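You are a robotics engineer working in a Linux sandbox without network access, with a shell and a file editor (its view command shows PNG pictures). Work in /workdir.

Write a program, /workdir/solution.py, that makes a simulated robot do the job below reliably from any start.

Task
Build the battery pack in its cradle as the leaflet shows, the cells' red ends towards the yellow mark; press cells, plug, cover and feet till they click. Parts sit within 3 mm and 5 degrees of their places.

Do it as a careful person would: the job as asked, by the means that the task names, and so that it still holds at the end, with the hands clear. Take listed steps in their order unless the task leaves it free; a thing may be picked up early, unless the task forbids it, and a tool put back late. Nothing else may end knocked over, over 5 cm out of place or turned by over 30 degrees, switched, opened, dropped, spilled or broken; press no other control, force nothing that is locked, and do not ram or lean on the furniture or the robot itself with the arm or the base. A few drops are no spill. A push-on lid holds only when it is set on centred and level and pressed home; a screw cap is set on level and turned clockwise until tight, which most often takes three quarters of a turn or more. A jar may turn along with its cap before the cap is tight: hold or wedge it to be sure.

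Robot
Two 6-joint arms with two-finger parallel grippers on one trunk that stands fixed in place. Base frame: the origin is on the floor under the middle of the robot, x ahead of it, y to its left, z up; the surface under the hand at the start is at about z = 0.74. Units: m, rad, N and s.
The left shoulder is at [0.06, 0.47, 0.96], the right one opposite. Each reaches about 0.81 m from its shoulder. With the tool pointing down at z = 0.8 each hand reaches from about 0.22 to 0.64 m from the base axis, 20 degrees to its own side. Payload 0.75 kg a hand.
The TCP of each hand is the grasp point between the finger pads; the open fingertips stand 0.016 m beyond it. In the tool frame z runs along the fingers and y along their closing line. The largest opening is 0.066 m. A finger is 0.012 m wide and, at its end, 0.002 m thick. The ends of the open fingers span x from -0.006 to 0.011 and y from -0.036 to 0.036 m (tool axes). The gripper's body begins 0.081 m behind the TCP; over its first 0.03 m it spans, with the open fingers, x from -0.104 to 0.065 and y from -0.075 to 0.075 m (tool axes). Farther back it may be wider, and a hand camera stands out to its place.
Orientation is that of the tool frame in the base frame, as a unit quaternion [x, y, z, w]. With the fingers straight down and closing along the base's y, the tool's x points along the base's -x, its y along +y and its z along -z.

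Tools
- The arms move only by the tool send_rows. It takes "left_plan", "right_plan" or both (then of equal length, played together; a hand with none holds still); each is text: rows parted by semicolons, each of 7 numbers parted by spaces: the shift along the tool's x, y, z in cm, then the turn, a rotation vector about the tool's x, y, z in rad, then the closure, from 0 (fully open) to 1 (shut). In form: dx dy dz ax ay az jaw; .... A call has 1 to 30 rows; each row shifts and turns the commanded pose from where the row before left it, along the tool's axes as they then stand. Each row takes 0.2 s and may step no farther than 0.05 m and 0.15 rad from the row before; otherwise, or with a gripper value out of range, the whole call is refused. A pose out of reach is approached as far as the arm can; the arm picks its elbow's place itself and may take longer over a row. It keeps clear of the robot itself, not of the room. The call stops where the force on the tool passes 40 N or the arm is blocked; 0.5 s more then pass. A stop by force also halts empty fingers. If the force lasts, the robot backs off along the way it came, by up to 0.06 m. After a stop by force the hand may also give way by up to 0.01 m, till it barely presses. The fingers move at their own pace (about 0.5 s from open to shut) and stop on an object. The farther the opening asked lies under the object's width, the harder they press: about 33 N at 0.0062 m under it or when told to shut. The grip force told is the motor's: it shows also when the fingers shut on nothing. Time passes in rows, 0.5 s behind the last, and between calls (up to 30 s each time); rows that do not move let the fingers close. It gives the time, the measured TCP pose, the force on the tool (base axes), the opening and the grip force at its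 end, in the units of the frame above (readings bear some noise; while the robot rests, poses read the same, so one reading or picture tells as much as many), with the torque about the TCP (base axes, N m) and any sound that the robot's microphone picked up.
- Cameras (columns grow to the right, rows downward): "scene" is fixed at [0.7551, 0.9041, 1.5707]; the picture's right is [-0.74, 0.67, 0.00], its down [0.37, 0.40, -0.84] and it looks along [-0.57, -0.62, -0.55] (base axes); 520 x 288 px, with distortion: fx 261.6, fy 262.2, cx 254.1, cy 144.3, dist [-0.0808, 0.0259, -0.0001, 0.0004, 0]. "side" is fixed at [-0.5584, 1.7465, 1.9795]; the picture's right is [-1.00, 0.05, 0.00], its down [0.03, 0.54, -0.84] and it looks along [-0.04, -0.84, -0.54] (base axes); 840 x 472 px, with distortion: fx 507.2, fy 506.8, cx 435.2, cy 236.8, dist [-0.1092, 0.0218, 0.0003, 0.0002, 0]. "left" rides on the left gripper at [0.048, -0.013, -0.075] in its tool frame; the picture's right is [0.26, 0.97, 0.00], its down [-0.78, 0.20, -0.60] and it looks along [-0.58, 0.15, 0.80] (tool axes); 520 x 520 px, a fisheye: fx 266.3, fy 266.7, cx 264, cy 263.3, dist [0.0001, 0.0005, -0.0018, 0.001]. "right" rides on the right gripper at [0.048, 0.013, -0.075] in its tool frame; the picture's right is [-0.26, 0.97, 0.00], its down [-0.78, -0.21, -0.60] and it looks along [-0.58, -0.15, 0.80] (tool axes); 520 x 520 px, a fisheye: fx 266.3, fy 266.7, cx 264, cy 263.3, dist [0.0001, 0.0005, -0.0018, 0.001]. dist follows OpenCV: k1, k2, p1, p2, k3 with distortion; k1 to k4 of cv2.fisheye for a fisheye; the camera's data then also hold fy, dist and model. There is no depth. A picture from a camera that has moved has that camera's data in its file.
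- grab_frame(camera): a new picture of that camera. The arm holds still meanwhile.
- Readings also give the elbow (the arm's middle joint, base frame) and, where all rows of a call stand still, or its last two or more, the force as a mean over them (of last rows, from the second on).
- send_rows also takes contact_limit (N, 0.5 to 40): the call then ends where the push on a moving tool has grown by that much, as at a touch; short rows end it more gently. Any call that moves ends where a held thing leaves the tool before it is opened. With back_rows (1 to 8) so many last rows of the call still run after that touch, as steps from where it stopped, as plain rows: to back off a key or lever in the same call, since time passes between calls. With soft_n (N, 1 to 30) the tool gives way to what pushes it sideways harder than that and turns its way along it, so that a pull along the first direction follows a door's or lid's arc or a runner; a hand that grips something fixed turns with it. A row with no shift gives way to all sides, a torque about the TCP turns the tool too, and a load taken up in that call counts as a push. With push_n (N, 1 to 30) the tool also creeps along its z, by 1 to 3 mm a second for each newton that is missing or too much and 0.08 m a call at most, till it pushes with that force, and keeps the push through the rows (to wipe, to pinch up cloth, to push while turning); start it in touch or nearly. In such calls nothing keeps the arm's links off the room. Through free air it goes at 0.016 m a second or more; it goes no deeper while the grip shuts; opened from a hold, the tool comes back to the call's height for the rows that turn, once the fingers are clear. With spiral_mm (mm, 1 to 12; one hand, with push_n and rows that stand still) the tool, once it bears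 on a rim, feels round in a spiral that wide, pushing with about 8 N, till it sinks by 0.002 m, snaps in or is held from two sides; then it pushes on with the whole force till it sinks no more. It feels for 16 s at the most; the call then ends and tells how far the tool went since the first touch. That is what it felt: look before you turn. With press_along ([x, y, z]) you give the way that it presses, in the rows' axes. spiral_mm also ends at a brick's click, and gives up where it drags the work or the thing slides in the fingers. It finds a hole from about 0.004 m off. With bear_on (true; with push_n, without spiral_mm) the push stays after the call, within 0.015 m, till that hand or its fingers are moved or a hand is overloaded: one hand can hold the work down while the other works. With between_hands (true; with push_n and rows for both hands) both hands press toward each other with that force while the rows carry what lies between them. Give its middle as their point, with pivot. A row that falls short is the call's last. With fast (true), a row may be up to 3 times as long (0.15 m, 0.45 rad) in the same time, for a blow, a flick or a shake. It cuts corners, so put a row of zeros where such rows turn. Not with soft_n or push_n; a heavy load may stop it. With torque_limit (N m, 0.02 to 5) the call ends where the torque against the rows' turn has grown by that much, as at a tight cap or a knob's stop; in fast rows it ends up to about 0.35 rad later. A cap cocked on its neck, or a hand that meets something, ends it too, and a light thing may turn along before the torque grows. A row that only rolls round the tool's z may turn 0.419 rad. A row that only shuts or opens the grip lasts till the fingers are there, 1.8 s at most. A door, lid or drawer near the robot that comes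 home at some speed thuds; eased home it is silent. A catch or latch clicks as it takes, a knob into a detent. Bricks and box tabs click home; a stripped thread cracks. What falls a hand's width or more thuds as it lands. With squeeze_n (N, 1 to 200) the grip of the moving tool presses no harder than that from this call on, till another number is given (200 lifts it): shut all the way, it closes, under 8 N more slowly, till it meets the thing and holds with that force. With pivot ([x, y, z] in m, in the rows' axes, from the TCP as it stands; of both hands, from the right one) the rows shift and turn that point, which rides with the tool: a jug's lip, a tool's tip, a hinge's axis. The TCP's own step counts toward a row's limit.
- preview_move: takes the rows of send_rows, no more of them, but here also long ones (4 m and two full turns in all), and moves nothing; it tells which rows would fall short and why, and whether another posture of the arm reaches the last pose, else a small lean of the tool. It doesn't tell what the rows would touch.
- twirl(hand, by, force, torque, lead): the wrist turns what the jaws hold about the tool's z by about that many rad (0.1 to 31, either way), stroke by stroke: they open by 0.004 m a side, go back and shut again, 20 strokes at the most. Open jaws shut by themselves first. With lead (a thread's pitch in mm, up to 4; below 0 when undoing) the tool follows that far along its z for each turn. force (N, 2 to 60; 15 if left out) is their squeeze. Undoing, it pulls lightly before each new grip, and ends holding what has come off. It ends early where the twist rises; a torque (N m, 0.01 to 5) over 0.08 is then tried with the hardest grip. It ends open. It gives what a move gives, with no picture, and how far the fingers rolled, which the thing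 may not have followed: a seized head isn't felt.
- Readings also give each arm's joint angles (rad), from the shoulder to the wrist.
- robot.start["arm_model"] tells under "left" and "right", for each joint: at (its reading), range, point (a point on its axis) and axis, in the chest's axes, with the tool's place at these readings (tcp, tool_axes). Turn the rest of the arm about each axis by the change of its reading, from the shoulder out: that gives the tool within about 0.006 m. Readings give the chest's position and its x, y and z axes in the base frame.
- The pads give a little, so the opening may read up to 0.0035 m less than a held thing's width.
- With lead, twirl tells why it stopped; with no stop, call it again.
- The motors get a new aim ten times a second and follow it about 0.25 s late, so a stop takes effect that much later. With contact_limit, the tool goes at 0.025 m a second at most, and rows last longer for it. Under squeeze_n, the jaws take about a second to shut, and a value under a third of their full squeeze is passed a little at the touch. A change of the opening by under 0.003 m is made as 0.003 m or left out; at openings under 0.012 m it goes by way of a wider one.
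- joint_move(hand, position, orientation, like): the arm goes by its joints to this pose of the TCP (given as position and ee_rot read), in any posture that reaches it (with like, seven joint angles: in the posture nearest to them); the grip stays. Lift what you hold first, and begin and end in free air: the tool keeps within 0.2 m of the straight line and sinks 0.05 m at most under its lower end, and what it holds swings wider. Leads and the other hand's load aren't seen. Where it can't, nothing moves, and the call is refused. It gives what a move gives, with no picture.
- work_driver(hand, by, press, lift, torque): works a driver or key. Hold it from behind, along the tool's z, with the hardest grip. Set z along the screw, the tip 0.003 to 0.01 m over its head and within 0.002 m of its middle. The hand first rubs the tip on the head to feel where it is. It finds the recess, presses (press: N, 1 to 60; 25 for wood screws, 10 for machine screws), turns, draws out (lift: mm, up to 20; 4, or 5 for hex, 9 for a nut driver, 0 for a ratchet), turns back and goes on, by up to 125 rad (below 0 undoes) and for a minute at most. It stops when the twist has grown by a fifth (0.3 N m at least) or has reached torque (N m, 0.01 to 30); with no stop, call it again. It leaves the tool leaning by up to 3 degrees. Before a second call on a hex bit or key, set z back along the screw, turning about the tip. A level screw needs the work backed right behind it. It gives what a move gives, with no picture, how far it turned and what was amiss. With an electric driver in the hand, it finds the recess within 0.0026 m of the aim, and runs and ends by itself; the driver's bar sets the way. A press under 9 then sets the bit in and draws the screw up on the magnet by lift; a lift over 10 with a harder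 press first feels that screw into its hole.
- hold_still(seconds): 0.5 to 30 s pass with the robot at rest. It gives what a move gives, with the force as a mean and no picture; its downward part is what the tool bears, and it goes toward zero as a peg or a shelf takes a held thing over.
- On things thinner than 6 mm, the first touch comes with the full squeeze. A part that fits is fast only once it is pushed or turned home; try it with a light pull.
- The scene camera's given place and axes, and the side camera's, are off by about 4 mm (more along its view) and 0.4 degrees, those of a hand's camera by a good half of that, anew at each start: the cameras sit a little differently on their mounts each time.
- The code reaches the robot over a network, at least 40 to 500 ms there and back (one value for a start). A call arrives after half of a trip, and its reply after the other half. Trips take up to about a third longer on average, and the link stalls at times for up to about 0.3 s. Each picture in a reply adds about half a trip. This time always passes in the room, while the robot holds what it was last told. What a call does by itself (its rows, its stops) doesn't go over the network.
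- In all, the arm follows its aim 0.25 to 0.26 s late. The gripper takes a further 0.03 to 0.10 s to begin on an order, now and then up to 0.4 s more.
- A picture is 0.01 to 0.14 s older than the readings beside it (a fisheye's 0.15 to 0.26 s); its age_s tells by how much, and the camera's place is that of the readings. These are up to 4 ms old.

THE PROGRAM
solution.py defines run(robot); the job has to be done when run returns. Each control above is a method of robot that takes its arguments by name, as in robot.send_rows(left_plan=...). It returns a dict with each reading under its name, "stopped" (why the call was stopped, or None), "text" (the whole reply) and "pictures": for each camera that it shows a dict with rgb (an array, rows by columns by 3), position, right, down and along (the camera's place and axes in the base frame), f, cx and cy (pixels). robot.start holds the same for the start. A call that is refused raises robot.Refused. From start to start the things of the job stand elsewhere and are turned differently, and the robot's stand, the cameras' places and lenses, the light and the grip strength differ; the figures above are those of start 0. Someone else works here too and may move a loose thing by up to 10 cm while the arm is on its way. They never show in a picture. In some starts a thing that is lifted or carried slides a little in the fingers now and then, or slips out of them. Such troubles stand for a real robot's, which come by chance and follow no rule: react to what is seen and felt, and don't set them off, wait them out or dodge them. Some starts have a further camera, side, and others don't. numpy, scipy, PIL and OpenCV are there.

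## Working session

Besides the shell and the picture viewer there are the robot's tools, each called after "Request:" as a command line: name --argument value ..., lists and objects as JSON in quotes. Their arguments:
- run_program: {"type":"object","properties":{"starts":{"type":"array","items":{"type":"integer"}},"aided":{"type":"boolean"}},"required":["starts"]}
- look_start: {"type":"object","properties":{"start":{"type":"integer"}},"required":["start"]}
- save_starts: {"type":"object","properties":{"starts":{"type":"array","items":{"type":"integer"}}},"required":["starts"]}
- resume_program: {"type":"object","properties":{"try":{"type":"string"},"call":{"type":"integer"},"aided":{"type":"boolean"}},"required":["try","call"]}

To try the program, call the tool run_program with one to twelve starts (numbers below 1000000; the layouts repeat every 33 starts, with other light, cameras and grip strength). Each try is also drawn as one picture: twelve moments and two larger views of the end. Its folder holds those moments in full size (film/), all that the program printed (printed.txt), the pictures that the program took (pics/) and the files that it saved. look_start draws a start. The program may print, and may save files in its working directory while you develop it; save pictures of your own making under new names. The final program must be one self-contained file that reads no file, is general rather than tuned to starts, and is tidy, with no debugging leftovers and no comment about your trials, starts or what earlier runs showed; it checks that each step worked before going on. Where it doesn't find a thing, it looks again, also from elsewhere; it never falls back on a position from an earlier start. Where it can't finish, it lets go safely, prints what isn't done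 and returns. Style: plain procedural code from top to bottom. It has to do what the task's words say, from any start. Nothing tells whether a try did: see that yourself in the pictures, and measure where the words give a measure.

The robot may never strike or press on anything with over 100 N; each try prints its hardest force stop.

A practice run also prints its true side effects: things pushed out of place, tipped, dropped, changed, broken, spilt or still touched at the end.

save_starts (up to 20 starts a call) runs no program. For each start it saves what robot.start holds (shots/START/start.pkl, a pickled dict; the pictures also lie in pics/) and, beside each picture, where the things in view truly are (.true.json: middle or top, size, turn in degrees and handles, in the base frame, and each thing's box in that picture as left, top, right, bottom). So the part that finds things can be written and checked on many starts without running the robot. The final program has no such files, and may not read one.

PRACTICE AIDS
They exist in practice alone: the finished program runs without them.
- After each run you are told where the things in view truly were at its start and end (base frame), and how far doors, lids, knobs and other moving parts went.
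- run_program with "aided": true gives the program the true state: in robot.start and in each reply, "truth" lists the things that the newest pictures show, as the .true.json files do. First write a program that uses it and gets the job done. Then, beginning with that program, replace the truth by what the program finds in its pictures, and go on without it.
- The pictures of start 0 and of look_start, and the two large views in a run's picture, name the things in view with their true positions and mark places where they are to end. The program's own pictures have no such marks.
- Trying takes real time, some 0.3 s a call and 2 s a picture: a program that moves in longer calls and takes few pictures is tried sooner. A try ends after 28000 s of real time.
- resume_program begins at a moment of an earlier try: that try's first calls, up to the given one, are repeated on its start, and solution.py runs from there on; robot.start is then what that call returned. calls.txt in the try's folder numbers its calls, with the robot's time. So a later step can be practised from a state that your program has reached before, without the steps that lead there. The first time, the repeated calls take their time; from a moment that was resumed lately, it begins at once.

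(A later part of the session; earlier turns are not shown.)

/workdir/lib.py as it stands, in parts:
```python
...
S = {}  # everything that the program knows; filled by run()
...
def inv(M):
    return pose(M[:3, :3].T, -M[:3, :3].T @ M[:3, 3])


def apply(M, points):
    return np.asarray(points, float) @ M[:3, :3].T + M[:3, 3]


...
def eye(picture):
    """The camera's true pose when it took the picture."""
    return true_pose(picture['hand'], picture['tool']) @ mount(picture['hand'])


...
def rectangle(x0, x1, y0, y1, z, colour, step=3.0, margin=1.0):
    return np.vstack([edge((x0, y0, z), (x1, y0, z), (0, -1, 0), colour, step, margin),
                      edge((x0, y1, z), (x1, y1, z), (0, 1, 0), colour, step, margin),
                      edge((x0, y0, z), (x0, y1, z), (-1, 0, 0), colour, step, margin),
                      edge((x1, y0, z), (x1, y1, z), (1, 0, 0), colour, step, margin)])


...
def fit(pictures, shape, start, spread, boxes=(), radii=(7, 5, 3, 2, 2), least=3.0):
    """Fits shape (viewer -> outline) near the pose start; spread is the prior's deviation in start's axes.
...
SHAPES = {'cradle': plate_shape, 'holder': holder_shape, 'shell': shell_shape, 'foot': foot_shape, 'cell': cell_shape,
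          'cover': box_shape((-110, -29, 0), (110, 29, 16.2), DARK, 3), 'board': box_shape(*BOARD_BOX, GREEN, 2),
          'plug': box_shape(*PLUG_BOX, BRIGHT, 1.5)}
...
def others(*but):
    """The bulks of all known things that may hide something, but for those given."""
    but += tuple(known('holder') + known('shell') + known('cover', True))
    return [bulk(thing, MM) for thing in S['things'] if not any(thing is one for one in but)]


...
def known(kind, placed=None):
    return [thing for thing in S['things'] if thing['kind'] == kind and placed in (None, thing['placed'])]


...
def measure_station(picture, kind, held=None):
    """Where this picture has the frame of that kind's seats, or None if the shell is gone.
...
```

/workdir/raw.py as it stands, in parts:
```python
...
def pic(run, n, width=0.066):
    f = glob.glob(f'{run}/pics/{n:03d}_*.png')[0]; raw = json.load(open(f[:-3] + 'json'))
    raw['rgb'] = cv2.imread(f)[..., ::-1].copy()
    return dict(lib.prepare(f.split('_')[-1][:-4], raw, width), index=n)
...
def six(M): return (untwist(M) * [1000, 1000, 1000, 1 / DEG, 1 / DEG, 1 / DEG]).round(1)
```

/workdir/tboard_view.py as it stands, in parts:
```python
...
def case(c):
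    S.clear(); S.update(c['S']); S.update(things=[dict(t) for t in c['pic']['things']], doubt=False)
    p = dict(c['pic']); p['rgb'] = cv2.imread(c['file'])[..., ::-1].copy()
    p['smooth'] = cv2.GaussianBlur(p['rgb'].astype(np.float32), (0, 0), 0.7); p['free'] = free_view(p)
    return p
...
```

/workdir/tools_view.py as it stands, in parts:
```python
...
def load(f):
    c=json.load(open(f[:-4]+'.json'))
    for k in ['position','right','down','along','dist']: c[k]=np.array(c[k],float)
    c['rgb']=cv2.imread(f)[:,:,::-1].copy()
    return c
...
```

```bash
cd /workdir && cat src/e_find.py src/z_run.py
```

```text
# ---------------------------------------------------------------- finding things

# How each kind looks from above: the height of that view, then weighted patches (mm) of the colour layers.
PATTERNS = {
    'cradle': (6, [*((name, 1, (-135, 135, -38, 38)) for name in ('cream', 'green', 'red', 'yellow')),
                   ('cream', -0.3, (-135, 135, 46, 54)), ('cream', -0.3, (-135, 135, -54, -46)),
                   ('cream', -0.15, (143, 151, -38, 38)), ('cream', -0.15, (-151, -143, -38, 38))]),
    'holder': (4, [('blue', 1, (-120, 120, -44, 44))]),
    'shell': (5, [*((name, 0.7, (-108, 106, -27, 27)) for name in ('dark', 'green', 'red')),
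                  ('yellow', 0.3, (112, 126, -25, 25)),
                  ('dark', -0.15, (-110, 110, 34, 42)), ('dark', -0.15, (-110, 110, -42, -34))]),
    'cover': (10, [('dark', 1, (-108, 108, -27, 27)),
                   ('dark', -0.2, (-110, 110, 38, 46)), ('dark', -0.2, (-110, 110, -46, -38)),
                   *((name, weight, (x, x + 12, -27, 27))
                     for name, weight in (('dark', -0.15), ('yellow', -0.5)) for x in (114, -126))]),
    'cell': (10, [('green', 0.55, (-30, 19, -6, 6)), ('red', 0.45, (23, 31, -6, 6))]),
    'plug': (15, [('cream', 0.8, (-8, 8, -18, 18)), ('gold', 0.5, (-8, 8, -18, 18)),
                  ('cream', -0.25, (-26, -18, -20, 20)), ('cream', -0.25, (18, 26, -20, 20)),
                  ('cream', -0.25, (-10, 10, 28, 36)), ('cream', -0.25, (-10, 10, -36, -28))]),
    'foot': (12, [('level', 4, (-10, 10, -5, 5)),
                  ('level', -1.2, (-12, 12, 8, 11)), ('level', -1.2, (-12, 12, -11, -8)),
                  ('level', -0.8, (13, 16, -7, 7)), ('level', -0.8, (-16, -13, -7, 7)),
                  ('plain', 1, (-10, 10, -5, 5)), ('strange', -4, (-35, 35, -30, 30))]),
    'foot on cover': (12, [('plain', 1, (-10, 10, -5, 5)),
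                           ('dark', 0.25, (-12, 12, 9, 13)), ('dark', 0.25, (-12, 12, -13, -9)),
                           ('dark', 0.25, (14, 18, -7, 7)), ('dark', 0.25, (-18, -14, -7, 7))]),
}
GRID = 2 * MM
BENCH_MIDDLE, BENCH_HALF = (0.5, -0.1), (0.32, 0.6)


def paint(image, places, points, value):
    """Fills the hull of the points in an image that lies on the grid of places."""
    step = places[0, 1, 0] - places[0, 0, 0]
    hull = cv2.convexHull(np.int32(np.round((points[:, :2] - places[0, 0, :2]) / step * 16)))
    cv2.fillConvexPoly(image, hull, value, cv2.LINE_8, 4)


def candidates(pictures, kind, middle, half, taken, count, level=TABLE):
    """The best places for a thing of that kind, apart from the things taken: (score, pose) each."""
    height, patches = PATTERNS[kind]
    places = plane(middle, half, level + height * MM, GRID)
    names = sorted({name for name, _, _ in patches})
    maps, seen = evidence(pictures, places, names, taken)
    stack = np.dstack([maps[name] for name in names])
    size = int(max(np.hypot(max(np.abs(box[:2])), max(np.abs(box[2:]))) for _, _, box in patches) * MM / GRID) + 1
    stack = cv2.copyMakeBorder(stack, size, size, size, size, cv2.BORDER_CONSTANT)
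    u, v = np.meshgrid(*[np.arange(-size, size + 1) * GRID / MM] * 2)
    best, angles = np.full(seen.shape, -9.0), np.zeros(seen.shape)
    for angle in np.arange(0, 360 if kind in ('shell', 'cell') else 180, 4 if size > 25 else 7.5) * DEG:
        x, y = u * np.cos(angle) + v * np.sin(angle), v * np.cos(angle) - u * np.sin(angle)
        kernel = np.zeros(u.shape + (len(names),), np.float32)
        for name, weight, (x0, x1, y0, y1) in patches:
            inside = np.clip(np.minimum.reduce([x - x0, x1 - x, y - y0, y1 - y]) * MM / GRID + 0.5, 0, 1)
            kernel[..., names.index(name)] += weight * inside / inside.sum()
        score = cv2.matchTemplate(stack, kernel, cv2.TM_CCORR)
        angles[score > best] = angle
        best = np.maximum(best, score)
    found = []
    for _ in range(count):
        at = np.unravel_index(best.argmax(), best.shape)
        X = lying(*places[at][:2], level, angles[at])
        found.append((best[at], X))
        paint(best, places, apply(X, corners(np.add(SOLIDS[kind][0], [-5, 5] * 3))), -9)
    return found


def best_views(pictures, points, count):
    """The pictures that show the point, or all the points, from nearest."""
    points = np.atleast_2d(points)
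    views = [picture for picture in pictures
             if sample(picture['free'], pixels(picture, apply(inv(eye(picture)), points))).min() > 0.99]
    return sorted(views, key=lambda picture: np.linalg.norm(eye(picture)[:3, 3] - points.mean(0)))[:count]


def upright(X):
    """A cell's pose, rolled so that its y is level."""
    y = unit(np.cross([0, 0, 1], X[:3, 0]))
    return pose(np.stack([X[:3, 0], y, np.cross(X[:3, 0], y)], 1), X[:3, 3])


def refit(pictures, kind, start, across, height, lean, boxes, radii=(7, 5, 3, 2, 2)):
    """Fits a thing that rests near start; the numbers are how far off that may be."""
    up = np.abs(start[2, :3]) > 0.7
    spread = np.r_[np.where(up, height, across), np.where(up, 12 * across, lean)]
    if kind == 'cell':
        spread[3] = 1e-5
    result = fit(pictures, SHAPES[kind], start, spread, boxes, radii, 1.2 if kind == 'foot' else 3.0)
    if kind == 'cell':
        result['pose'] = upright(result['pose'])
    return result


def refit_askew(pictures, kind, start, boxes):
    """Fits a thing that may lie higher than start, and lean either way along its length."""
    lean = 0.25 if kind == 'cell' else 0.07
    starts = [shift(z=height) @ start @ pose(ry(turn))
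              for height, turn in ((0, 0), (0.006, 0), (0.003, lean), (0.003, -lean))]
    results = [refit(pictures, kind, X, 0.004, 0.005, 0.2, boxes, (9, 7, 5, 3, 2, 2)) for X in starts]
    return max(results, key=lambda result: result['count'])


def clearly_better(usual, other):
    return other if other['count'] > 1.15 * usual['count'] + 3 else usual


def comb_score(picture, X):
    """How well the stripes that the picture shows lie where a plug at X has its comb."""
    score = 0.0
    y = np.linspace(-18.8, 18.8, 48, endpoint=False)
    lines = ([(8 * s, z, s, 0) for s in (1, -1) for z in (-7, -5, 0, 3, 6)]
             + [(x, 10 * s, 0, s) for s in (1, -1) for x in (-6, -3, 4, 6)])
    viewer = apply(inv(X), eye(picture)[:3, 3])
    for x, z, *normal in lines:
        at = pixels(picture, apply(inv(eye(picture)) @ X, np.c_[0 * y + x, y, 0 * y + z] * MM))
        if unit(viewer - [x * MM, 0, z * MM])[::2] @ normal > 0.3 and sample(picture['free'], at).min() > 0.99:
            blue = sample(picture['smooth'], at)[:, 2]
            stripes = abs(np.mean((blue - blue.mean()) * np.exp(2j * np.pi * y / 4.7))) / (blue.mean() + 10)
            score += (stripes - 0.008) * (1 if x > 3 and z > -2 else -1)
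    return score


def plug_pose(pictures, X, boxes):
    """Fits the plug, whose length lies along X's y, and tells from its comb which side is up."""
    options = []
    for turn, height in ((0, 10), (-90, 8)):
        start = lying(*X[:2, 3], X[2, 3] + height * MM, yaw_of(X)) @ pose(ry(turn * DEG))
        results = [refit([picture], 'plug', start, 0.004, 0.0012, 0.03, boxes) for picture in pictures]
        best = max(results, key=lambda result: result['count'])
        for flip in (np.eye(3), rx(np.pi), ry(np.pi), rz(np.pi)):
            score = sum(comb_score(picture, result['pose'] @ pose(flip)) + 0.25 * result['share']
                        for picture, result in zip(pictures, results))
            options.append(dict(best, pose=best['pose'] @ pose(flip), score=score))
    return max(options, key=lambda option: option['score'])


def find_board(pictures):
    """Finds the board in the clips along either edge of the holder, or else in the shell, once it has been there."""
    starts = [holder['pose'] @ shift(0, 0.039 * side, 0.004) for holder in known('holder') for side in (1, -1)]
    results = [refit(best_views(pictures, X[:3, 3], 3), 'board', X, 0.003, 0.001, 0.02, others()) for X in starts]
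    add_things('board', [(result['share'], result['pose']) for result in results if result['share'] > 0.4])
    for shell in known('shell') if missing('board') and any(map(in_the_way, lost('board'))) else ():
        X = shell['pose'] @ BOARD_SEAT
        result = refit_askew(best_views(pictures, X[:3, 3], 4), 'board', X, others())
        add_things('board', [(1, result['pose'])] if result['share'] > 0.55 else [])


def foot_score(pictures, X):
    """Near 1 if X has an even top of about the bench's grey, a little pinker, and dark sides."""
    features = []
    for picture in best_views(pictures, apply(X, corners((-9, 9, -4.5, 4.5, 12, 12))), 4):
        at = lambda points: pixels(picture, apply(inv(eye(picture)) @ X, points))
        colour = lambda points: np.log(sample(picture['smooth'], at(points)) + 4).reshape(-1, 3)
        top = colour(plane((0, 0), (0.009, 0.0045), 0.012, 1.5 * MM))
        ring = np.array([[0.028 * np.cos(a), 0.025 * np.sin(a), 0] for a in np.linspace(0, 2 * np.pi, 40)])
        bare = sample(layers(picture)['plain'] * picture['free'], at(ring)) > 0.5
        r, g, b = top.mean(0) - np.median(colour(ring)[bare] if bare.sum() > 3 else top, 0)
        viewer = apply(inv(X), eye(picture)[:3, 3])
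        sides = [colour(np.array([side])).mean() - top.mean()
                 for side in MM * np.array([(12, 0, 6), (-12, 0, 6), (0, 7, 6), (0, -7, 6)])
                 if (viewer - side)[:2] @ unit(side[:2]) > 0.25 * viewer[2]]
        features.append([((r + b) / 2 - g - 0.011) / 0.01, (r - b - 0.006) / 0.022, (g + 0.05) / 0.09,
                         max(top.mean(1).std() - 0.025, 0) / 0.015, max(max(sides, default=-0.45) + 0.45, 0) / 0.15])
    return 1 - np.square(np.median(features, 0)).sum() / 10 if features else 0


LEAST_SCORE = {'cradle': 0.45, 'holder': 0.6, 'shell': 0.75, 'cover': 0.7, 'cell': 0.62, 'plug': 0.6, 'foot': 1.0}
LARGE = ('shell', 'cover')
MAY_LIE_HIGH = (*LARGE, 'cell')
COUNT = {'holder': 1, 'shell': 1, 'cover': 1, 'cell': 6, 'board': 1, 'plug': 1, 'foot': 2}


def known(kind, placed=None):
    return [thing for thing in S['things'] if thing['kind'] == kind and placed in (None, thing['placed'])]


def missing(kind):
    return COUNT[kind] - len(known(kind))


def lost(kind):
    """The things of that kind that are no longer seen where they were, the latest first."""
    return [thing for thing in S['former'][::-1] if thing['kind'] == kind
            and all(np.linalg.norm((thing['pose'] - one['pose'])[:3, 3]) > 0.02 for one in known(kind))]


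def follow_shell():
    """Puts the things that sit in the shell where the shell is."""
    for shell in known('shell'):
        for thing in S['things']:
            if 'seat' in thing and thing is not shell:
                thing['pose'] = shell['pose'] @ thing['seat']


def seat_frame(kind):
    """The frame in which the seats for that kind are given."""
    return known('cradle' if kind == 'shell' else 'shell')[0]['pose']


def mark_placed(thing, seat):
    thing.update(seat=seat, placed=True, pose=seat_frame(thing['kind']) @ seat)
    follow_shell()


def add_things(kind, results):
    """Takes the best of the fits, each a (score, pose), for the things that are missing."""
    for _, X in sorted(results, key=lambda result: -result[0]):
        if missing(kind) and all(np.linalg.norm((X - one['pose'])[:3, 3]) > 0.012 for one in known(kind)):
            S['things'].append({'kind': kind, 'pose': X, 'placed': False})


def find_on_bench(pictures, kind, middle, half):
    """Finds the things of that kind that lie on the bench, or not much higher."""
    flat = ('cradle', 'holder', 'shell', 'cover')
    taken = [thing for thing in S['things'] if thing['kind'] not in flat or kind in ('plug', 'foot') or
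             kind != 'cell' and thing['kind'] in flat[2:]]
    taken = [thing for thing in taken if kind != 'shell' or 'seat' not in thing]
    results = []
    for score, X in candidates(pictures, kind, middle, half, taken, missing(kind) + 2 + 28 * (kind == 'foot')):
        views = best_views(pictures, X[:3, 3], 3)
        if score < LEAST_SCORE[kind] or not views:
            continue
        if kind == 'plug':
            result = plug_pose(views, X, others())
        elif kind == 'cell':
            result = refit(views, kind, X @ shift(z=0.011), 0.004, 0.004, 0.12, others())
        else:
            radii = (9, 7, 5, 3, 2, 2) if kind in flat else (4, 3, 2, 2)
            result = refit(views, kind, X, 0.005, 0.0012, 0.01, others(), radii)
        if kind in MAY_LIE_HIGH and result['share'] < 0.75:
            result = clearly_better(result, refit_askew(views, kind, result['pose'], others()))
        if kind == 'foot':
            score = min(score - 1.7, 0) + foot_score(pictures, result['pose'])
        if result['share'] > (0.3 if kind == 'foot' else 0.4) and score > 0.5:
            results.append((score + 0.2 * result['share'], result['pose']))
    add_things(kind, results)


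def find_on_top(pictures, kind, middle, half):
    """Finds the things of that kind that have come to lie on top of others."""
    red_ends = [dict(thing, kind='red end') for thing in known('cell')]
    taken = red_ends if kind == 'cell' else known('shell', False) + known('cover')
    results = []
    for level in TABLE + np.arange(8, 33, 8) * MM:
        for score, X in candidates(pictures, kind, middle, half, taken, 4 if kind == 'cell' else 1, level):
            views = best_views(pictures, X[:3, 3], 4)
            if score > LEAST_SCORE[kind] and views:
                result = refit_askew(views, kind, X @ shift(z=0.009 * (kind == 'cell')), others())
                if result['share'] > 0.55 and result['count'] > 40:
                    results.append((result['count'] * result['share'], result['pose']))
    add_things(kind, results)


def find_on_cover(pictures, cover):
    """Finds the feet that lie on the cover, in its frames or beside them."""
    top, results = apply(cover['pose'], [0, 0, 0.0162]), []
    for score, X in candidates(pictures, 'foot on cover', top[:2], (0.12, 0.12), known('foot'), 2, top[2]):
        views = best_views(pictures, X[:3, 3], 4)
        if score > 1.65 and (np.abs(apply(inv(cover['pose']), X[:3, 3])[:2]) < (0.11, 0.029)).all():
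            fits = [refit(views, 'foot', shift(z=z) @ X, 0.003, 0.001, 0.03, (), (4, 3, 2, 2)) for z in (0, 0.004)]
            results.append((score, max(fits, key=lambda result: result['count'])['pose']))
    add_things('foot', results)


def find(pictures, kind, middle, half):
    """Adds to the known things those of that kind that are missing and show in this part of the bench."""
    if kind == 'board':
        find_board(pictures)
    elif missing(kind):
        find_on_bench(pictures, kind, middle, half)
    if missing(kind) and kind in MAY_LIE_HIGH:
        find_on_top(pictures, kind, middle, half)
    for cover in known('cover', True) if missing(kind) and kind == 'foot' else ():
        find_on_cover(pictures, cover)
    follow_shell()


# ---------------------------------------------------------------- the room on the bench

MAP = plane((0.55, -0.05), (0.4, 0.7), TABLE, MM)
COARSE = MAP[::10, ::10]
TRUNK = (0.18, 0.91)  # the robot's own trunk reaches to this x, up to this z


def open_view(picture):
    """Mask of the pixels that show bench, floor or a known thing."""
    level = cv2.GaussianBlur(np.log(picture['smooth'].mean(2) + 4), (0, 0), 1.0)
    even = np.hypot(cv2.Sobel(level, -1, 1, 0), cv2.Sobel(level, -1, 0, 1)) < 0.11
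    plain = np.uint8((layers(picture)['plain'] > 0.5) & even & (picture['free'] > 0))
    labels = cv2.connectedComponents(cv2.erode(plain, np.ones((3, 3), np.uint8)), connectivity=4)[1].astype(np.float32)
    middle = plane((0.42, -0.08), (0.14, 0.45), TABLE, 0.01)
    near = np.round(pixels(picture, apply(inv(eye(picture)), middle))).astype(int)
    near = labels[near[..., 1].clip(0, len(labels) - 1), near[..., 0].clip(0, labels.shape[1] - 1)]
    names, counts = np.unique(near[near > 0], return_counts=True)
    bench = cv2.dilate(np.uint8(np.isin(labels, names[counts > 8])), np.ones((7, 7), np.uint8))
    floor = cv2.morphologyEx(np.uint8(layers(picture)['floor'] > 0.3), cv2.MORPH_OPEN, np.ones((13, 13), np.uint8))
    mask = bench | floor | covered(picture, S['things'], 10)
    return cv2.morphologyEx(mask, cv2.MORPH_CLOSE, np.ones((5, 5), np.uint8)) * picture['free']


def map_strangers(pictures):
    """How high things that are not part of the job may stand, and where the bench is bare."""
    levels = np.arange(0, 0.27, 0.015)
    points = COARSE[None] + (levels[:, None] * [0, 0, 1])[:, None, None]
    clear, seen = np.zeros(points.shape[:3], bool), np.zeros(COARSE.shape[:2], bool)
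    for picture in pictures:
        at = pixels(picture, apply(inv(eye(picture)), points))
        clear |= sample(open_view(picture), at) > 0.5
        seen |= sample(picture['free'], at[0]) > 0.99
    heights = (np.cumprod(~clear, 0).sum(0) * 0.015 * seen * (COARSE[..., 0] > 0.27)).astype(np.float32)
    depth = cv2.distanceTransform(np.uint8((heights > 0) | ~seen & (COARSE[..., 0] > 0.42)), cv2.DIST_L2, 3) * 0.01
    wide = cv2.dilate(np.uint8(depth > 0.075), cv2.getStructuringElement(cv2.MORPH_ELLIPSE, (21, 21)))
    heights = np.minimum(heights, np.where(wide, 0.015 + 1.8 * depth, 0.135))  # wide things are leaning leaflets
    heights = cv2.dilate(heights, np.ones((3, 3), np.uint8))
    maps, shown = evidence(pictures, COARSE, ['plain'], S['things'])
    bare = seen & (heights == 0) & ((maps['plain'] > 0.5) | ~shown | clear[0] & (COARSE[..., 0] > 0.42))
    for key, image in (('strangers', heights), ('bare', bare)):
        S[key] = np.repeat(np.repeat(np.pad(image, 1, 'edge'), 10, 0), 10, 1)[15:, 15:][:MAP.shape[0], :MAP.shape[1]]


# The shell in the cradle: flat, or with a side or an end up on the stops.
SHELL_TILTS = ([np.eye(4)] + [shift(0, -0.027 * s) @ pose(rx(6 * s * DEG)) @ shift(0, 0.029 * s) for s in (1, -1)]
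               + [shift(-0.11 * e) @ pose(ry(-1.6 * e * DEG)) @ shift(0.11 * e) for e in (1, -1)])


def check_shell(pictures, shell):
    """Checks from several sides whether the shell lies flat in the cradle; if it is not there, it is forgotten."""
    mark_placed(shell, SHELL_SEAT)
    X, spread = shell['pose'], [0.002, 0.002, 0.002, 0.05, 0.015, 0.012]
    views, boxes = best_views(pictures, X[:3, 3], 5), others(*known('cradle'))
    results = [fit(views, shell_shape, X @ tilt, spread, boxes, (6, 4, 3, 2, 2)) for tilt in SHELL_TILTS]
    best = max(results, key=lambda result: result['count'])
    if best['share'] < 0.5:
        S['things'] = [thing for thing in S['things'] if thing is not shell]
    elif raised('shell', inv(X) @ best['pose']) > 0.004:
        shell.update(pose=best['pose'], placed=False, checked=True)
        follow_shell()


def survey(pictures):
    """Finds all loose things anew, the shell too if it has come out of the cradle."""
    loose = lambda thing: not thing['placed'] and 'seat' not in thing
    S['former'] = [thing for thing in S['former'] if missing(thing['kind'])] + list(filter(loose, S['things']))
    S['things'], S['doubt'] = [thing for thing in S['things'] if not loose(thing)], False
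    for shell in known('shell'):
        check_shell(pictures, shell)
    for kind in COUNT:
        find(pictures, kind, BENCH_MIDDLE, BENCH_HALF)
    map_strangers(pictures)


def height_map(*but):
    """How high everything stands over the bench, but for the things given and what they hold."""
    heights = np.where(MAP[..., 0] < TRUNK[0] - 0.012, np.float32(TRUNK[1] - TABLE - 0.015), S['strangers'])
    if any(one and one['kind'] == 'shell' for one in but):
        but += tuple(thing for thing in S['things'] if 'seat' in thing)
    boxes = [apply(thing['pose'], corners(box)) for thing in S['things'] if not any(thing is one for one in but)
             for box in SOLIDS[thing['kind']]]
    own = np.zeros_like(heights)
    for points in sorted(boxes, key=lambda points: points[:, 2].max()):
        paint(own, MAP, points, points[:, 2].max() - TABLE)
    return np.maximum(heights, own)


# ---------------------------------------------------------------- the job

def begin(robot):
    S.clear()
    S.update(robot=robot, reading=dict(robot.start), things=[], former=[], sightings={}, marks={}, goal={}, failed=[])
    S.update(clicks=0, slipped=False, doubt=False)
    for key in ('offsets', 'mount'):
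        S[key] = {hand: np.zeros(6) for hand in HANDS}
    S['aim'] = {hand: read_pose(hand) for hand in HANDS}
    S['band'] = {hand: BAND.copy() for hand in HANDS}
    S['jaw'] = {hand: WIDEST for hand in HANDS}
    for hand in HANDS:
        anchor(hand)


def get_ready():
    """Calibrates the arms and finds the things; tells whether the cradle was found."""
    pictures = overview()
    if not find_cradle(pictures):
        return False
    S['things'] = [{'kind': 'cradle', 'pose': S['cradle'], 'placed': True}]
    survey(pictures)
    return True


def too_far(cell):
    return min(np.linalg.norm((cell['pose'][:3, 3] - shoulder(hand))[:2]) for hand in HANDS) > 0.69


def behind_pack(foot):
    x, y, _ = apply(inv(S['cradle']), foot['pose'][:3, 3])
    return abs(x) < 0.14 and -0.045 < y < 0.07


def park(things):
    """Sets one of the things, which are of one kind, down on a free spot of the bench."""
    kind = things[0]['kind']
    seat = {'shell': np.eye(4), 'cell': FAR_ROW[1], 'foot': FOOT_SEATS[0]}[kind]
    plan = plan_seating(things, [S['cradle'] @ SHELL_SEAT @ seat], park=True)
    if np.isfinite(plan['cost']) and take(plan):
        set_down(plan)
    if kind == 'shell' or not np.isfinite(plan['cost']):
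        look_around()


def clear_cradle():
    """Parks what lies on the cradle, and the cells and feet that the pack would put out of reach."""
    for shell in filter(in_the_way, known('shell', False)):
        park([shell])
    for _ in range(12):
        cells, feet = known('cell', False), known('foot', False)
        things = list(filter(in_the_way, cells)) or list(filter(too_far, cells)) or list(filter(behind_pack, feet))
        if not things:
            return
        park(things)


def make_room():
    """Parks the small thing that lies nearest to the shell."""
    near = [thing for thing in known('cell', False) + known('foot', False) if crowding(thing['pose'])]
    if near:
        park([max(near, key=lambda thing: crowding(thing['pose']))])


def bring(kind, seats):
    """Makes one move that brings a thing of that kind towards one of the seats; tells whether it found one."""
    if not known(kind, False) or kind == 'plug' and not inspect(known(kind)[0]):
        return False
    loose = known(kind, False)
    first = [thing for thing in loose if in_the_way(thing)] or loose
    plan = plan_seating(first, [seat_frame(kind) @ seat for seat in seats])
    if not np.isfinite(plan['cost']):
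        make_room()
        return False
    if take(plan):
        if plan['spot']:
            set_down(plan)
        elif not put_in(plan, seats[plan['seat']]) and kind == 'shell':
            clear_cradle()
    return True


def install(kind, seats):
    """Fills all the seats with things of that kind; tells whether that has worked."""
    searches = 0
    for _ in range(2 * len(seats) + 11):
        if kind != 'shell' and not install('shell', [SHELL_SEAT]):
            return False
        free = [seat for seat in seats if not any(thing['seat'] is seat for thing in known(kind, True))]
        if not free:
            return True
        if missing(kind) and (searches < 3 or not known(kind, False)):
            searches += 1
            search_closely(kind)
        if not any(fill_from_near(kind, seat) for seat in free) and not bring(kind, free):
            look_around()
    return False


STEPS = (('the shell', 'shell', [SHELL_SEAT]),
         ('the far row of cells', 'cell', FAR_ROW),
         ('the near row of cells', 'cell', NEAR_ROW),
         ('the board', 'board', [BOARD_SEAT]),
         ('the plug', 'plug', [PLUG_SEAT]),
         ('the cover', 'cover', [COVER_SEAT]),
         ('the feet', 'foot', FOOT_SEATS))


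def build_pack():
    """Takes the leaflet's steps in their order; gives what is left undone."""
    clear_cradle()
    for step, (_, kind, seats) in enumerate(STEPS):
        if not install(kind, seats):
            return [name for name, _, _ in STEPS[step:]]
    look_around()
    return [] if install('shell', [SHELL_SEAT]) else ['the pack does not lie flat in its cradle']


def run(robot):
    begin(robot)
    if not get_ready():
        print('Nothing is done: the cradle was not found.')
        return
    undone = build_pack()
    for hand in HANDS:
        go_to_rest(hand)
    if undone:
        print('Not done:', ', '.join(undone) + '.')
```

```bash
cd /workdir && cat tboard_view.py t239.py raw.py; sed -n 1,60p tboard_collect.py
```

```text
from off import *
def case(c):
    S.clear(); S.update(c['S']); S.update(things=[dict(t) for t in c['pic']['things']], doubt=False)
    p = dict(c['pic']); p['rgb'] = cv2.imread(c['file'])[..., ::-1].copy()
    p['smooth'] = cv2.GaussianBlur(p['rgb'].astype(np.float32), (0, 0), 0.7); p['free'] = free_view(p)
    return p
cases = pickle.load(open('data/boards.pkl', 'rb'))
if __name__ == '__main__':
    tiles = []
    for c in cases:
        if c['run'] in ('043_start203', '044_start214') and c['what'] == 'offset' or c['run'] == '043_start203' and c['i'] == 95:
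            p = case(c); st = lib.measure_station(p, 'board')
            im = ortho(p, st @ shift(z=0.021), 80, 14, 0.14, 0.7); v = apply(inv(st), eye(p)[:3, 3]) * 1000
            cv2.putText(im, f"{c['run']} {c['i']} eye {v.round()}", (5, 30), 0, 0.7, (255, 255, 255), 2); tiles.append(im)
    cv2.imwrite('v/a.png', np.vstack(tiles)[..., ::-1])
from raw import *
run = 'runs/046_start239'
calibrated(run); filled()
for n in (343, 357): lib.measure_station(pic(run, n), 'cell')
pickle.dump({k: S[k] for k in S if k not in ('robot',)}, open('data/S239.pkl', 'wb'))
board = lib.known('board')[0]
_fit = lib.fit; F = []
def fit(*a, **k):
    r = _fit(*a, **k); F.append(r); return r
lib.fit = fit
for n in (384, 387, 389):
    p = pic(run, n); F.clear()
    o = lib.offset_from_seat(p, board, lib.BOARD_SEAT)
    print(n, None if o is None else (six(o), lib.raised('board', o), lib.lies_in_seat('board', o, 0.0027)), [(f['count'], round(f['share'], 2)) for f in F])
"""load a run without log.pkl and calibrate on its first pictures"""
from off import *
import json, os
def pic(run, n, width=0.066):
    f = glob.glob(f'{run}/pics/{n:03d}_*.png')[0]; raw = json.load(open(f[:-3] + 'json'))
    raw['rgb'] = cv2.imread(f)[..., ::-1].copy()
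    return dict(lib.prepare(f.split('_')[-1][:-4], raw, width), index=n)
def numbers(run):
    return [int(f.split('/')[-1][:3]) for f in sorted(glob.glob(run + '/pics/*_left.png') + glob.glob(run + '/pics/*_right.png')) if '/000_' not in f]
def calibrated(run):
    class R: pass
    r = R(); r.start = pickle.load(open('shots/0/start.pkl', 'rb'))
    lib.anchor = lambda h: None
    lib.begin(r)
    P = [pic(run, n) for n in numbers(run)[:12]]; rest = P[8:]
    lib.swoop = lambda *a: None
    lib.overview = lambda: P[:8]
    lib.look = lambda hand: rest.pop(0)
    assert lib.get_ready()
def filled():
    lib.mark_placed(lib.known('shell')[0], lib.SHELL_SEAT)
    for c, s in zip(lib.known('cell'), lib.FAR_ROW + lib.NEAR_ROW): lib.mark_placed(c, s)
def six(M): return (untwist(M) * [1000, 1000, 1000, 1 / DEG, 1 / DEG, 1 / DEG]).round(1)
"""collects every picture in which a board offset was measured, with what is needed to refit it"""
from off import *
import re, json
import raw
cases = []
for f in sorted(glob.glob('runs/04[1-4]_start*/notes.txt') + glob.glob('runs/03[459]_start*/notes.txt')):
    run = f[:-10]; kind = None; hits = []
    for line in open(f):
        m = re.search(r'\] PLAN (\w+)', line)
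        if m: kind = m.group(1)
        m = re.match(r'\[\d+\|(\d+)\]  (offset|track|grip) (.*)', line)
        if m and kind == 'board' and (m.group(2) == 'offset' or any(h[1] == 'offset' for h in hits)): hits.append((int(m.group(1)), m.group(2), m.group(3)))
    if not hits: continue
    d = pickle.load(open(run + '/log.pkl', 'rb'))
    files = [f for f in sorted(glob.glob(run + '/pics/*.png'), key=lambda f: int(f.split('/')[-1].split('_')[0])) if ('left' in f or 'right' in f) and '/000_' not in f][-len(d['pics']):]
    for i, what, text in hits:
        p = {k: v for k, v in d['pics'][i].items() if k not in ('truth', 'layers')}
        cases.append(dict(run=run[5:], i=i, what=what, text=text, pic=p, file=files[i], S={k: d['S'][k] for k in ('offsets', 'mount', 'cradle')}))
pickle.dump(cases, open('data/boards.pkl', 'wb')); print(len(cases))
```

```bash
cd /workdir && grep -n "BOARD_SEAT" src/f_plan.py && cat > tboard_top.py <<'EOF'
from tboard_view import *
from raw import six, pic
TOP = lib.rectangle(-61.6, 61.6, -0.85, 0.85, 18, lib.BRIGHT, 2, 0.4)
def test(p, name):
    board = lib.known('board')[0]
    st = lib.measure_station(p, 'board')
    if st is None: print(name, 'no station'); return
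    start = st @ lib.BOARD_SEAT
    boxes = lib.others(board, *lib.known('cradle'))
    out = []
    for shape in (lib.SHAPES['board'], lambda v: TOP):
        r = lib.fit([p], shape, start, [0.003, 0.0007, 0.0007, 0.005, 0.01, 0.005], boxes, (4, 3, 2, 2))
        out.append(f"{r['count']:3d} {r['share']:.2f} {six(inv(start) @ r['pose'])[:3]}")
    v = apply(inv(st), eye(p)[:3, 3]) * 1000
    print(name, v.round(), ' | '.join(out))
for c in cases:
    if c['what'] == 'offset': test(case(c), f"{c['run'][4:]} {c['i']}")
S.clear(); S.update(pickle.load(open('data/S239.pkl', 'rb')))
for n in (384, 387, 389, 417, 420, 432, 434): test(pic('runs/046_start239', n), f'239 {n}')
EOF
timeout 250 ./py tboard_top.py
```

```text
266:BOARD_SEAT = shift(z=0.003)
start123 86 [-36.  13. 167.] 105 0.74 [-0.3 -0.5 -0. ] | 111 0.88 [-0.3 -0.2  0. ]
start124 81 [ 74. -13. 148.]  90 0.63 [-0.7  0.6  0.1] | 112 0.89 [-0.   0.4  0.2]
start125 86 [-45. -14. 161.] 115 0.81 [-1.2  0.5  0. ] |  78 0.62 [-0.7  0.2  0.1]
start126 92 [-61. -13. 150.]  83 0.58 [-0.9  0.5  0.1] | 111 0.88 [-0.1  0.3  0.1]
start127 91 [ 45.  12. 168.]  99 0.70 [ 0.2 -0.5  0.1] | 113 0.90 [ 0.  -0.2  0.1]
start128 87 [-53. -12. 165.] 116 0.82 [-0.2  0.4  0. ] | 107 0.85 [-0.2  0.2  0.2]
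start129 76 [ 11.  14. 178.]  97 0.68 [-0.1 -0.5  0.2] | 111 0.88 [ 0.1 -0.2  0.1]
start130 76 [-43.  16. 159.]  84 0.59 [0.3 0.1 0.1] | 120 0.95 [0.3 0.3 0.2]
start131 94 [ 61.  -8. 150.] 135 0.95 [-0.  0.  0.] | 109 0.87 [-0.2 -0.3  0.2]
start144 81 [ 24.  13. 158.]  82 0.58 [-0.2 -0.4  0.3] | 122 0.97 [ 0.4 -0.2  0.1]
start145 100 [ 15.  15. 170.]  76 0.54 [-0.5 -0.6  0. ] | 114 0.90 [-0.1 -0.3  0.2]
start146 86 [-79. -13. 157.]  94 0.66 [0.1 0.4 0.2] | 109 0.87 [-0.6  0.2  0.1]
start147 93 [ 72. -13. 146.]  84 0.59 [-0.9  0.3  0.2] | 116 0.92 [-0.5  0.2  0.2]
start148 82 [-91. -12. 147.] 122 0.86 [0.4 0.3 0. ] | 102 0.81 [-0.6 -0.   0.2]
start149 76 [-66.  -9. 156.] 141 0.99 [0.4 0.3 0.2] | 107 0.85 [-0.2 -0.   0.2]
start150 81 [-31.  11. 171.] 137 0.96 [-1.5 -0.2  0.1] |  92 0.73 [-0.3 -0.   0. ]
start151 86 [-31.  14. 151.]  69 0.54 [-0.2 -0.6  0.1] | 118 1.00 [-0.1 -0.5 -0. ]
start152 92 [-40.  10. 163.] 125 0.88 [-0.6 -0.7 -0. ] | 112 0.89 [-0.2 -0.3  0.1]
start154 76 [ 14.  12. 159.]  81 0.57 [-0.1 -0.5  0.2] | 118 0.94 [ 0.4 -0.2  0.3]
start155 86 [-86. -12. 142.]  84 0.59 [0.1 0.1 0.1] | 112 0.89 [-0.4 -0.1  0.2]
start159 86 [-64. -13. 146.]  85 0.60 [-0.1  0.3  0.1] | 116 0.92 [-0.1  0.2  0.1]
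start165 119 [ 38. -12. 157.]  92 0.65 [0.6 0.1 0. ] | 111 0.88 [ 0.4 -0.2  0.1]
start166 97 [-69. -14. 153.]  88 0.62 [-0.1  0.2  0.2] | 110 0.87 [-0.2 -0.   0.3]
start167 92 [-68. -12. 154.]  92 0.65 [-0.5 -0.   0.1] | 108 0.86 [ 0.4 -0.1  0.1]
start168 92 [ 74. -12. 149.]  98 0.69 [ 0.3  0.2 -0. ] | 118 0.94 [ 0.9 -0.1  0.2]
start169 81 [ 26.  12. 162.]  85 0.60 [-1.1 -0.4  0. ] | 122 0.97 [-1.2 -0.2  0. ]
start170 81 [ 79. -12. 154.] 107 0.75 [ 2.   0.5 -0. ] |  96 0.76 [-0.   0.2  0.1]
start171 96 [ -2.  11. 172.] 106 0.75 [-0.9 -0.5  0. ] | 104 0.83 [ 0.2 -0.2  0.1]
start182 89 [-60. -11. 150.]  91 0.64 [-0.8  0.4  0.1] | 107 0.85 [-0.8  0.2  0.2]
start186 90 [ 67. -14. 152.]  83 0.58 [-0.   0.4  0.1] | 122 0.97 [0.1 0.2 0.3]
start187 96 [-85. -13. 143.]  85 0.60 [ 0.5  0.4 -0. ] | 114 0.90 [0.1 0.2 0.3]
start190 86 [ 75. -13. 151.]  88 0.62 [-0.5  0.2  0.1] | 117 0.93 [ 0.1 -0.   0.2]
start191 66 [-39. -12. 160.]  91 0.64 [-0.1  0.3  0.1] | 112 0.89 [-0.   0.1  0.1]
start192 86 [-65.  -9. 160.] 138 0.97 [-0.5  0.5 -0. ] | 105 0.83 [-0.7  0.2  0.1]
start172 86 [ 52. -15. 156.]  76 0.54 [0.8 0.2 0.2] | 124 0.98 [0.9 0.1 0.2]
start174 71 [-42.  -7. 165.] 140 0.99 [-0.4  0.4  0. ] | 107 0.85 [-0.2  0.1  0.2]
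start175 89 [ 40.  13. 155.]  91 0.64 [-0.2 -0.3  0. ] | 116 0.92 [-0.5 -0.   0.2]
start176 100 [ 14.  13. 167.]  84 0.59 [ 0.3 -0.5  0.2] | 107 0.85 [ 0.4 -0.2  0.1]
start177 81 [ 25.  14. 162.]  83 0.58 [ 0.3 -0.2  0.2] | 123 0.98 [ 0.2 -0.  -0. ]
start179 109 [-74. -14. 132.]  92 0.65 [-0.4  0.   0. ] | 121 0.96 [-0.4 -0.   0.2]
start180 95 [ 82. -15. 148.]  82 0.58 [-0.8  0.1  0. ] | 115 0.91 [-0.1 -0.1  0.2]
start181 92 [-85. -12. 144.]  87 0.61 [ 0.4  0.1 -0. ] | 122 0.97 [-0.  -0.   0.1]
start184 81 [-43.  12. 170.] 123 0.87 [-0.2 -0.5 -0. ] | 104 0.83 [ 0.1 -0.   0.1]
start185 96 [ 59. -14. 164.] 101 0.71 [0.1 0.  0. ] | 111 0.88 [-0.  -0.3  0.2]
start173 170 [-65. -12. 151.]  88 0.62 [-0.5  0.1  0.1] | 112 0.89 [-0.5 -0.1  0.2]
start181 76 [-81. -11. 133.]  83 0.58 [-1.3 -0.4 -0.1] | 109 0.87 [-0.  -0.4 -0.1]
start183 88 [-33.  12. 164.] 131 0.92 [-1.4 -0.6  0.1] |  90 0.71 [ 0.1 -0.3  0.1]
start188 85 [-84. -15. 145.]  83 0.58 [-0.1 -0.   0. ] | 110 0.87 [-0.6 -0.1  0.1]
start189 86 [-33.  10. 167.] 138 0.97 [ 0.1 -0.7 -0. ] | 110 0.87 [ 0.1 -0.3  0.1]
start193 96 [ 43.   8. 165.] 136 0.96 [-0.1 -0.3 -0. ] | 119 0.94 [-0.4  0.1  0.2]
start194 92 [ 29.  16. 163.]  80 0.56 [ 0.4 -0.2  0. ] | 124 0.98 [0.3 0.1 0. ]
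start195 76 [ 15.  11. 154.]  90 0.63 [-1.   0.1 -0. ] | 112 0.89 [-0.1  0.3  0.2]
start196 86 [-45.  11. 165.] 117 0.82 [ 0.1 -0.5 -0. ] | 108 0.86 [ 0.2 -0.1  0.3]
start197 86 [ 61. -13. 158.]  93 0.65 [ 1.  -0.   0.1] | 113 0.90 [ 0.8 -0.2  0.2]
start198 86 [-45.   9. 151.] 117 0.82 [ 0.1 -0.7  0. ] | 112 0.89 [ 0.4 -0.2  0.4]
start199 81 [-69. -12. 155.]  99 0.70 [-0.4  0.2 -0. ] | 114 0.90 [-0.4 -0.1  0.3]
start200 81 [-64. -11. 155.] 114 0.80 [-0.9  0.3  0. ] | 106 0.84 [-0.8 -0.   0.3]
start201 83 [ 54. -11. 150.] 102 0.72 [-0.3  0.4  0. ] | 105 0.83 [-0.4  0.2  0.3]
start202 87 [-69. -11. 161.] 132 0.93 [-0.3  0.2 -0.1] | 104 0.83 [-0.6 -0.1  0.1]
start203 94 [-42.  15. 159.]  85 0.60 [-0.4 -0.4  0.1] | 123 0.98 [-0.1 -0.1  0.3]
start203 118 [ 24.  20. 164.]  76 0.54 [ 0.  -0.4  0.1] | 124 0.98 [-0.1 -0.1  0.1]
start204 83 [ 87.  -8. 137.] 120 0.85 [-1.6  0.2 -0.1] | 102 0.81 [ 0.  -0.2  0.2]
start205 132 [ 69. -13. 158.]  95 0.67 [ 1.6 -0.  -0. ] | 116 0.92 [ 0.9 -0.3  0. ]
start206 92 [-71. -15. 160.]  92 0.65 [-0.3  0.3  0. ] | 104 0.83 [-0.8  0.1  0.1]
start207 90 [-56. -14. 163.] 100 0.70 [-0.7  0.2 -0. ] | 108 0.86 [-0.6 -0.1  0.2]
start208 76 [ 40.   9. 157.] 109 0.77 [ 0.9 -0.9  0.1] | 117 0.93 [ 0.7 -0.7  0.1]
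start209 93 [ 14.  13. 169.]  87 0.61 [-0.4 -0.1  0.2] | 116 0.92 [0.4 0.1 0.1]
start210 81 [-50. -12. 145.]  82 0.58 [-0.9  0.3  0.1] | 116 0.92 [-0.9  0.1  0.3]
start212 91 [-66. -12. 136.]  82 0.58 [-0.7  0.4  0.3] | 114 0.90 [0.1 0.4 0.1]
start213 111 [ 57. -10. 152.]  98 0.69 [ 0.1 -0.1  0.2] | 114 0.90 [ 0.4 -0.2  0.2]
start214 76 [-90. -11. 149.] 106 0.75 [2.2 0.4 0. ] | 105 0.83 [-0.1  0.2  0.1]
start214 90 [ 15.  -8. 160.] 136 0.96 [ 0.5  0.3 -0. ] | 105 0.83 [ 0.3 -0.   0.1]
start215 89 [-70.  -8. 154.] 142 1.00 [-0.5  0.5 -0. ] | 106 0.84 [-1.   0.2  0.2]
start216 96 [-34.   9. 159.] 138 0.97 [-0.5 -0.1  0.1] | 112 0.89 [-0.3  0.3  0.2]
start217 108 [ 61. -16. 158.]  85 0.60 [1.2 0.5 0.1] | 113 0.90 [1.2 0.5 0.1]
start218 81 [-30.  13. 155.]  69 0.55 [ 0.4 -0.7  0.1] | 114 0.97 [ 0.8 -0.5  0.1]
start219 81 [ 70. -15. 153.]  87 0.61 [1.  0.1 0.1] | 121 0.96 [ 1.2 -0.1  0.3]
start220 86 [-80. -10. 148.] 114 0.80 [0.9 0.2 0.1] | 108 0.86 [ 0.7 -0.1  0.3]
start221 87 [-83. -14. 137.]  81 0.57 [-1.8  0.1  0.1] | 108 0.86 [-0.8 -0.   0. ]
start222 86 [-37.  11. 171.] 132 0.93 [-1.  -0.6  0.1] | 109 0.87 [ 0.5 -0.2  0.1]
start223 102 [ 81. -13. 149.]  84 0.59 [-0.5  0.1  0.1] | 120 0.95 [ 0.4 -0.1  0.1]
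start224 97 [-46. -16. 156.]  86 0.61 [-0.8  0.3  0. ] |  87 0.69 [-0.4  0.1  0.1]
239 384 [-67. -18. 148.]  78 0.55 [-0.2 -0.   0.1] | 112 0.89 [-0.3 -0.1  0.1]
239 387 [-60. -24. 166.]  76 0.54 [-0.9  0.   0. ] | 115 0.91 [-0.5 -0.1  0.2]
239 389 [-60. -24. 140.]  80 0.56 [-0.5 -0.1  0.1] | 120 0.95 [-0.3 -0.2  0.2]
239 417 [ 25. -11. 155.]   2 0.01 [1.4 0.  0. ] |  21 0.17 [-0.   0.8  0.1]
239 420 [-16.  27. 155.]   6 0.04 [0.8 0.  0. ] |   2 0.02 [-0.6  0.   0. ]
239 432 [-43. -31. 168.]  24 0.17 [ 0.4 -1.2 -0.3] |  61 0.48 [-1.1  1.3  0.2]
239 434 [-62.  32. 169.]  11 0.08 [ 1.9  0.2 -0. ] |   3 0.02 [0.3 0.1 0. ]
```

```bash
cd /workdir && awk '/PLAN board/{f=1} /PLAN plug/{f=0} f' runs/044_start214/notes.txt | cut -c1-190 | head -60; cat tstat_board.py
```

```text
[539|70] PLAN board left seat0 cost 3.4 lean 12 11 from [364.9  -5.3 743.6] to [495.4   7.9 748.1]
[541|71]  track True [-0.7  0.5  0.1 -0.3  0.  -0. ] 136 0.96
[543|71]  settle [ 1.1 -1.8 -0.5] [ 0.2 -0.1 -0. ]
[543|72]  track True [ 0.1 -0.  -0.1 -0.2 -0.   0.1] 90 0.63
[546|72]  settle [ 0.1 -0.7  0.4] [-0.1 -0.   0. ]
[550|72]  settle [-0.9  0.8 -1.1] [ 0.1  0.3 -0.1]
[553|73]  grip True [ 0.1  0.1 -0.1 -0.1  0.2 -0.3] [(26, 0.68), (28, 0.74), (26, 0.68)] w 2.7
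[553|73] TAKE True [34.7  0.1 12.3 26.5  0.  15.5]
[556|74]  grip True [ 0.1 -0.2  0.   0.   0.   0.1] [(21, 0.55), (28, 0.74), (22, 0.59)] w 2.7
[556|74]  station [ 0.1 -0.5  0.  -0.   0.1 -0.1] play [-0.2 -0.1 -0. ] [(71, 1.0), (71, 0.83)]
[560|74]  settle [-1.4 -0.6 -1.1] [ 0.3 -0.  -0.1]
[560|75]  grip True [-0.1 -0.1  0.1  0.2 -0.2  0.2] [(27, 0.71), (33, 0.87), (27, 0.71)] w 2.7
[560|75]  station [ 0.1 -0.3  0.2 -0.   0.1 -0. ] play [ 0.  -0.1 -0. ] [(58, 1.0), (65, 0.87)]
[561|75]  settle [ 0.2  0.4 -0.4] [ 0.1  0.1 -0. ]
[565|75]   push 3 [-0.9 -0.1 -0.6] 8.3
[566|75]   push 8 [-0.8  1.1 -0.8] 16.8
[571|75]  settle [-0.1 -1.   0.6] [-0.5 -0.2 -0. ]
[571|75] LOWER True clicks 0
[573|75]  jaw 10.0 9.7
[576|76]  station [ 0.4  0.1  0.1 -0.  -0.   0.1] play [-0.   0.2  0.1] [(159, 0.95), (164, 0.96)]
[576|76]  offset [ 4.1  0.8  0.   1.4 -0.   0.4] 120 0.85
[576|76] HOME True False
[576|76] PUT board False
[576|76] PLAN board left seat0 cost 7.1 lean 18 18 from [496.2   4.1 748.2] to [495.4   8.1 748.1]
[578|77]  track True [-0.1  0.3 -0.3  0.7  0.1 -0. ] 119 0.84
[581|77]  settle [ 0.4  0.6 -2.3] [-0.   0.1  0. ]
[581|78]  track True [ 0.4 -0.1 -0.   0.1 -0.  -0.2] 83 0.58
[586|78]  settle [-0.8  0.2  2.4] [-0.2  0.1  0.1]
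[592|78]  settle [ 0.2 -1.9  2.9] [-0.4 -0.  -0. ]
[595|79]  grip False [0. 0. 0. 0. 0. 0.] [(13, 0.23), (17, 0.29), (20, 0.36)] w 2.9
[600|79]  jaw 6.0 5.9
[622|87] SURVEY 1116012
[635|87] TAKE False 
[649|89] CLOSELY board 0
[659|90]  station [ 0.4  0.3 -0.1  0.  -0.1 -0.1] play [ 0.2  0.3 -0.1] [(131, 1.0), (132, 0.94)]
[659|90]  offset [0.5 0.4 0.1 1.  0.  0.2] 139 0.98
[659|90] HOME True True
[673|92] INSPECT True [array([1., 0., 0.])]
import glob, re
import numpy as np
rows = []
for f in sorted(glob.glob('runs/04[1-4]_start*/notes.txt') + glob.glob('runs/03[459]_start*/notes.txt')):
    kind = None; out = []
    for line in open(f):
        m = re.search(r'\] PLAN (\w+)', line)
        if m: kind = m.group(1)
        if kind != 'board': continue
        body = line.split(']', 1)[1].strip()
        m = re.match(r'offset \[(.*?)\] (\d+) ([\d.]+)', body)
        if m: rows.append([float(v) for v in m.group(1).split()] + [int(m.group(2)), float(m.group(3))])
        if body.startswith(('offset', 'PUT', 'SURVEY', 'LOWER', 'TAKE', 'HOME', 'grip False')): out.append(' '.join(body.split()[:(10 if body.startswith('offset') else 3 if body.startswith(('PUT', 'HOME')) else 2)]))
    s = ' | '.join(out)
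    if 'False' in s: print(f.split('/')[1], s[:420])
rows = np.array(rows); np.set_printoptions(suppress=True, precision=2, linewidth=200)
print(len(rows)); print(np.percentile(rows, [0, 2, 10, 50, 90, 98, 100], axis=0))
```

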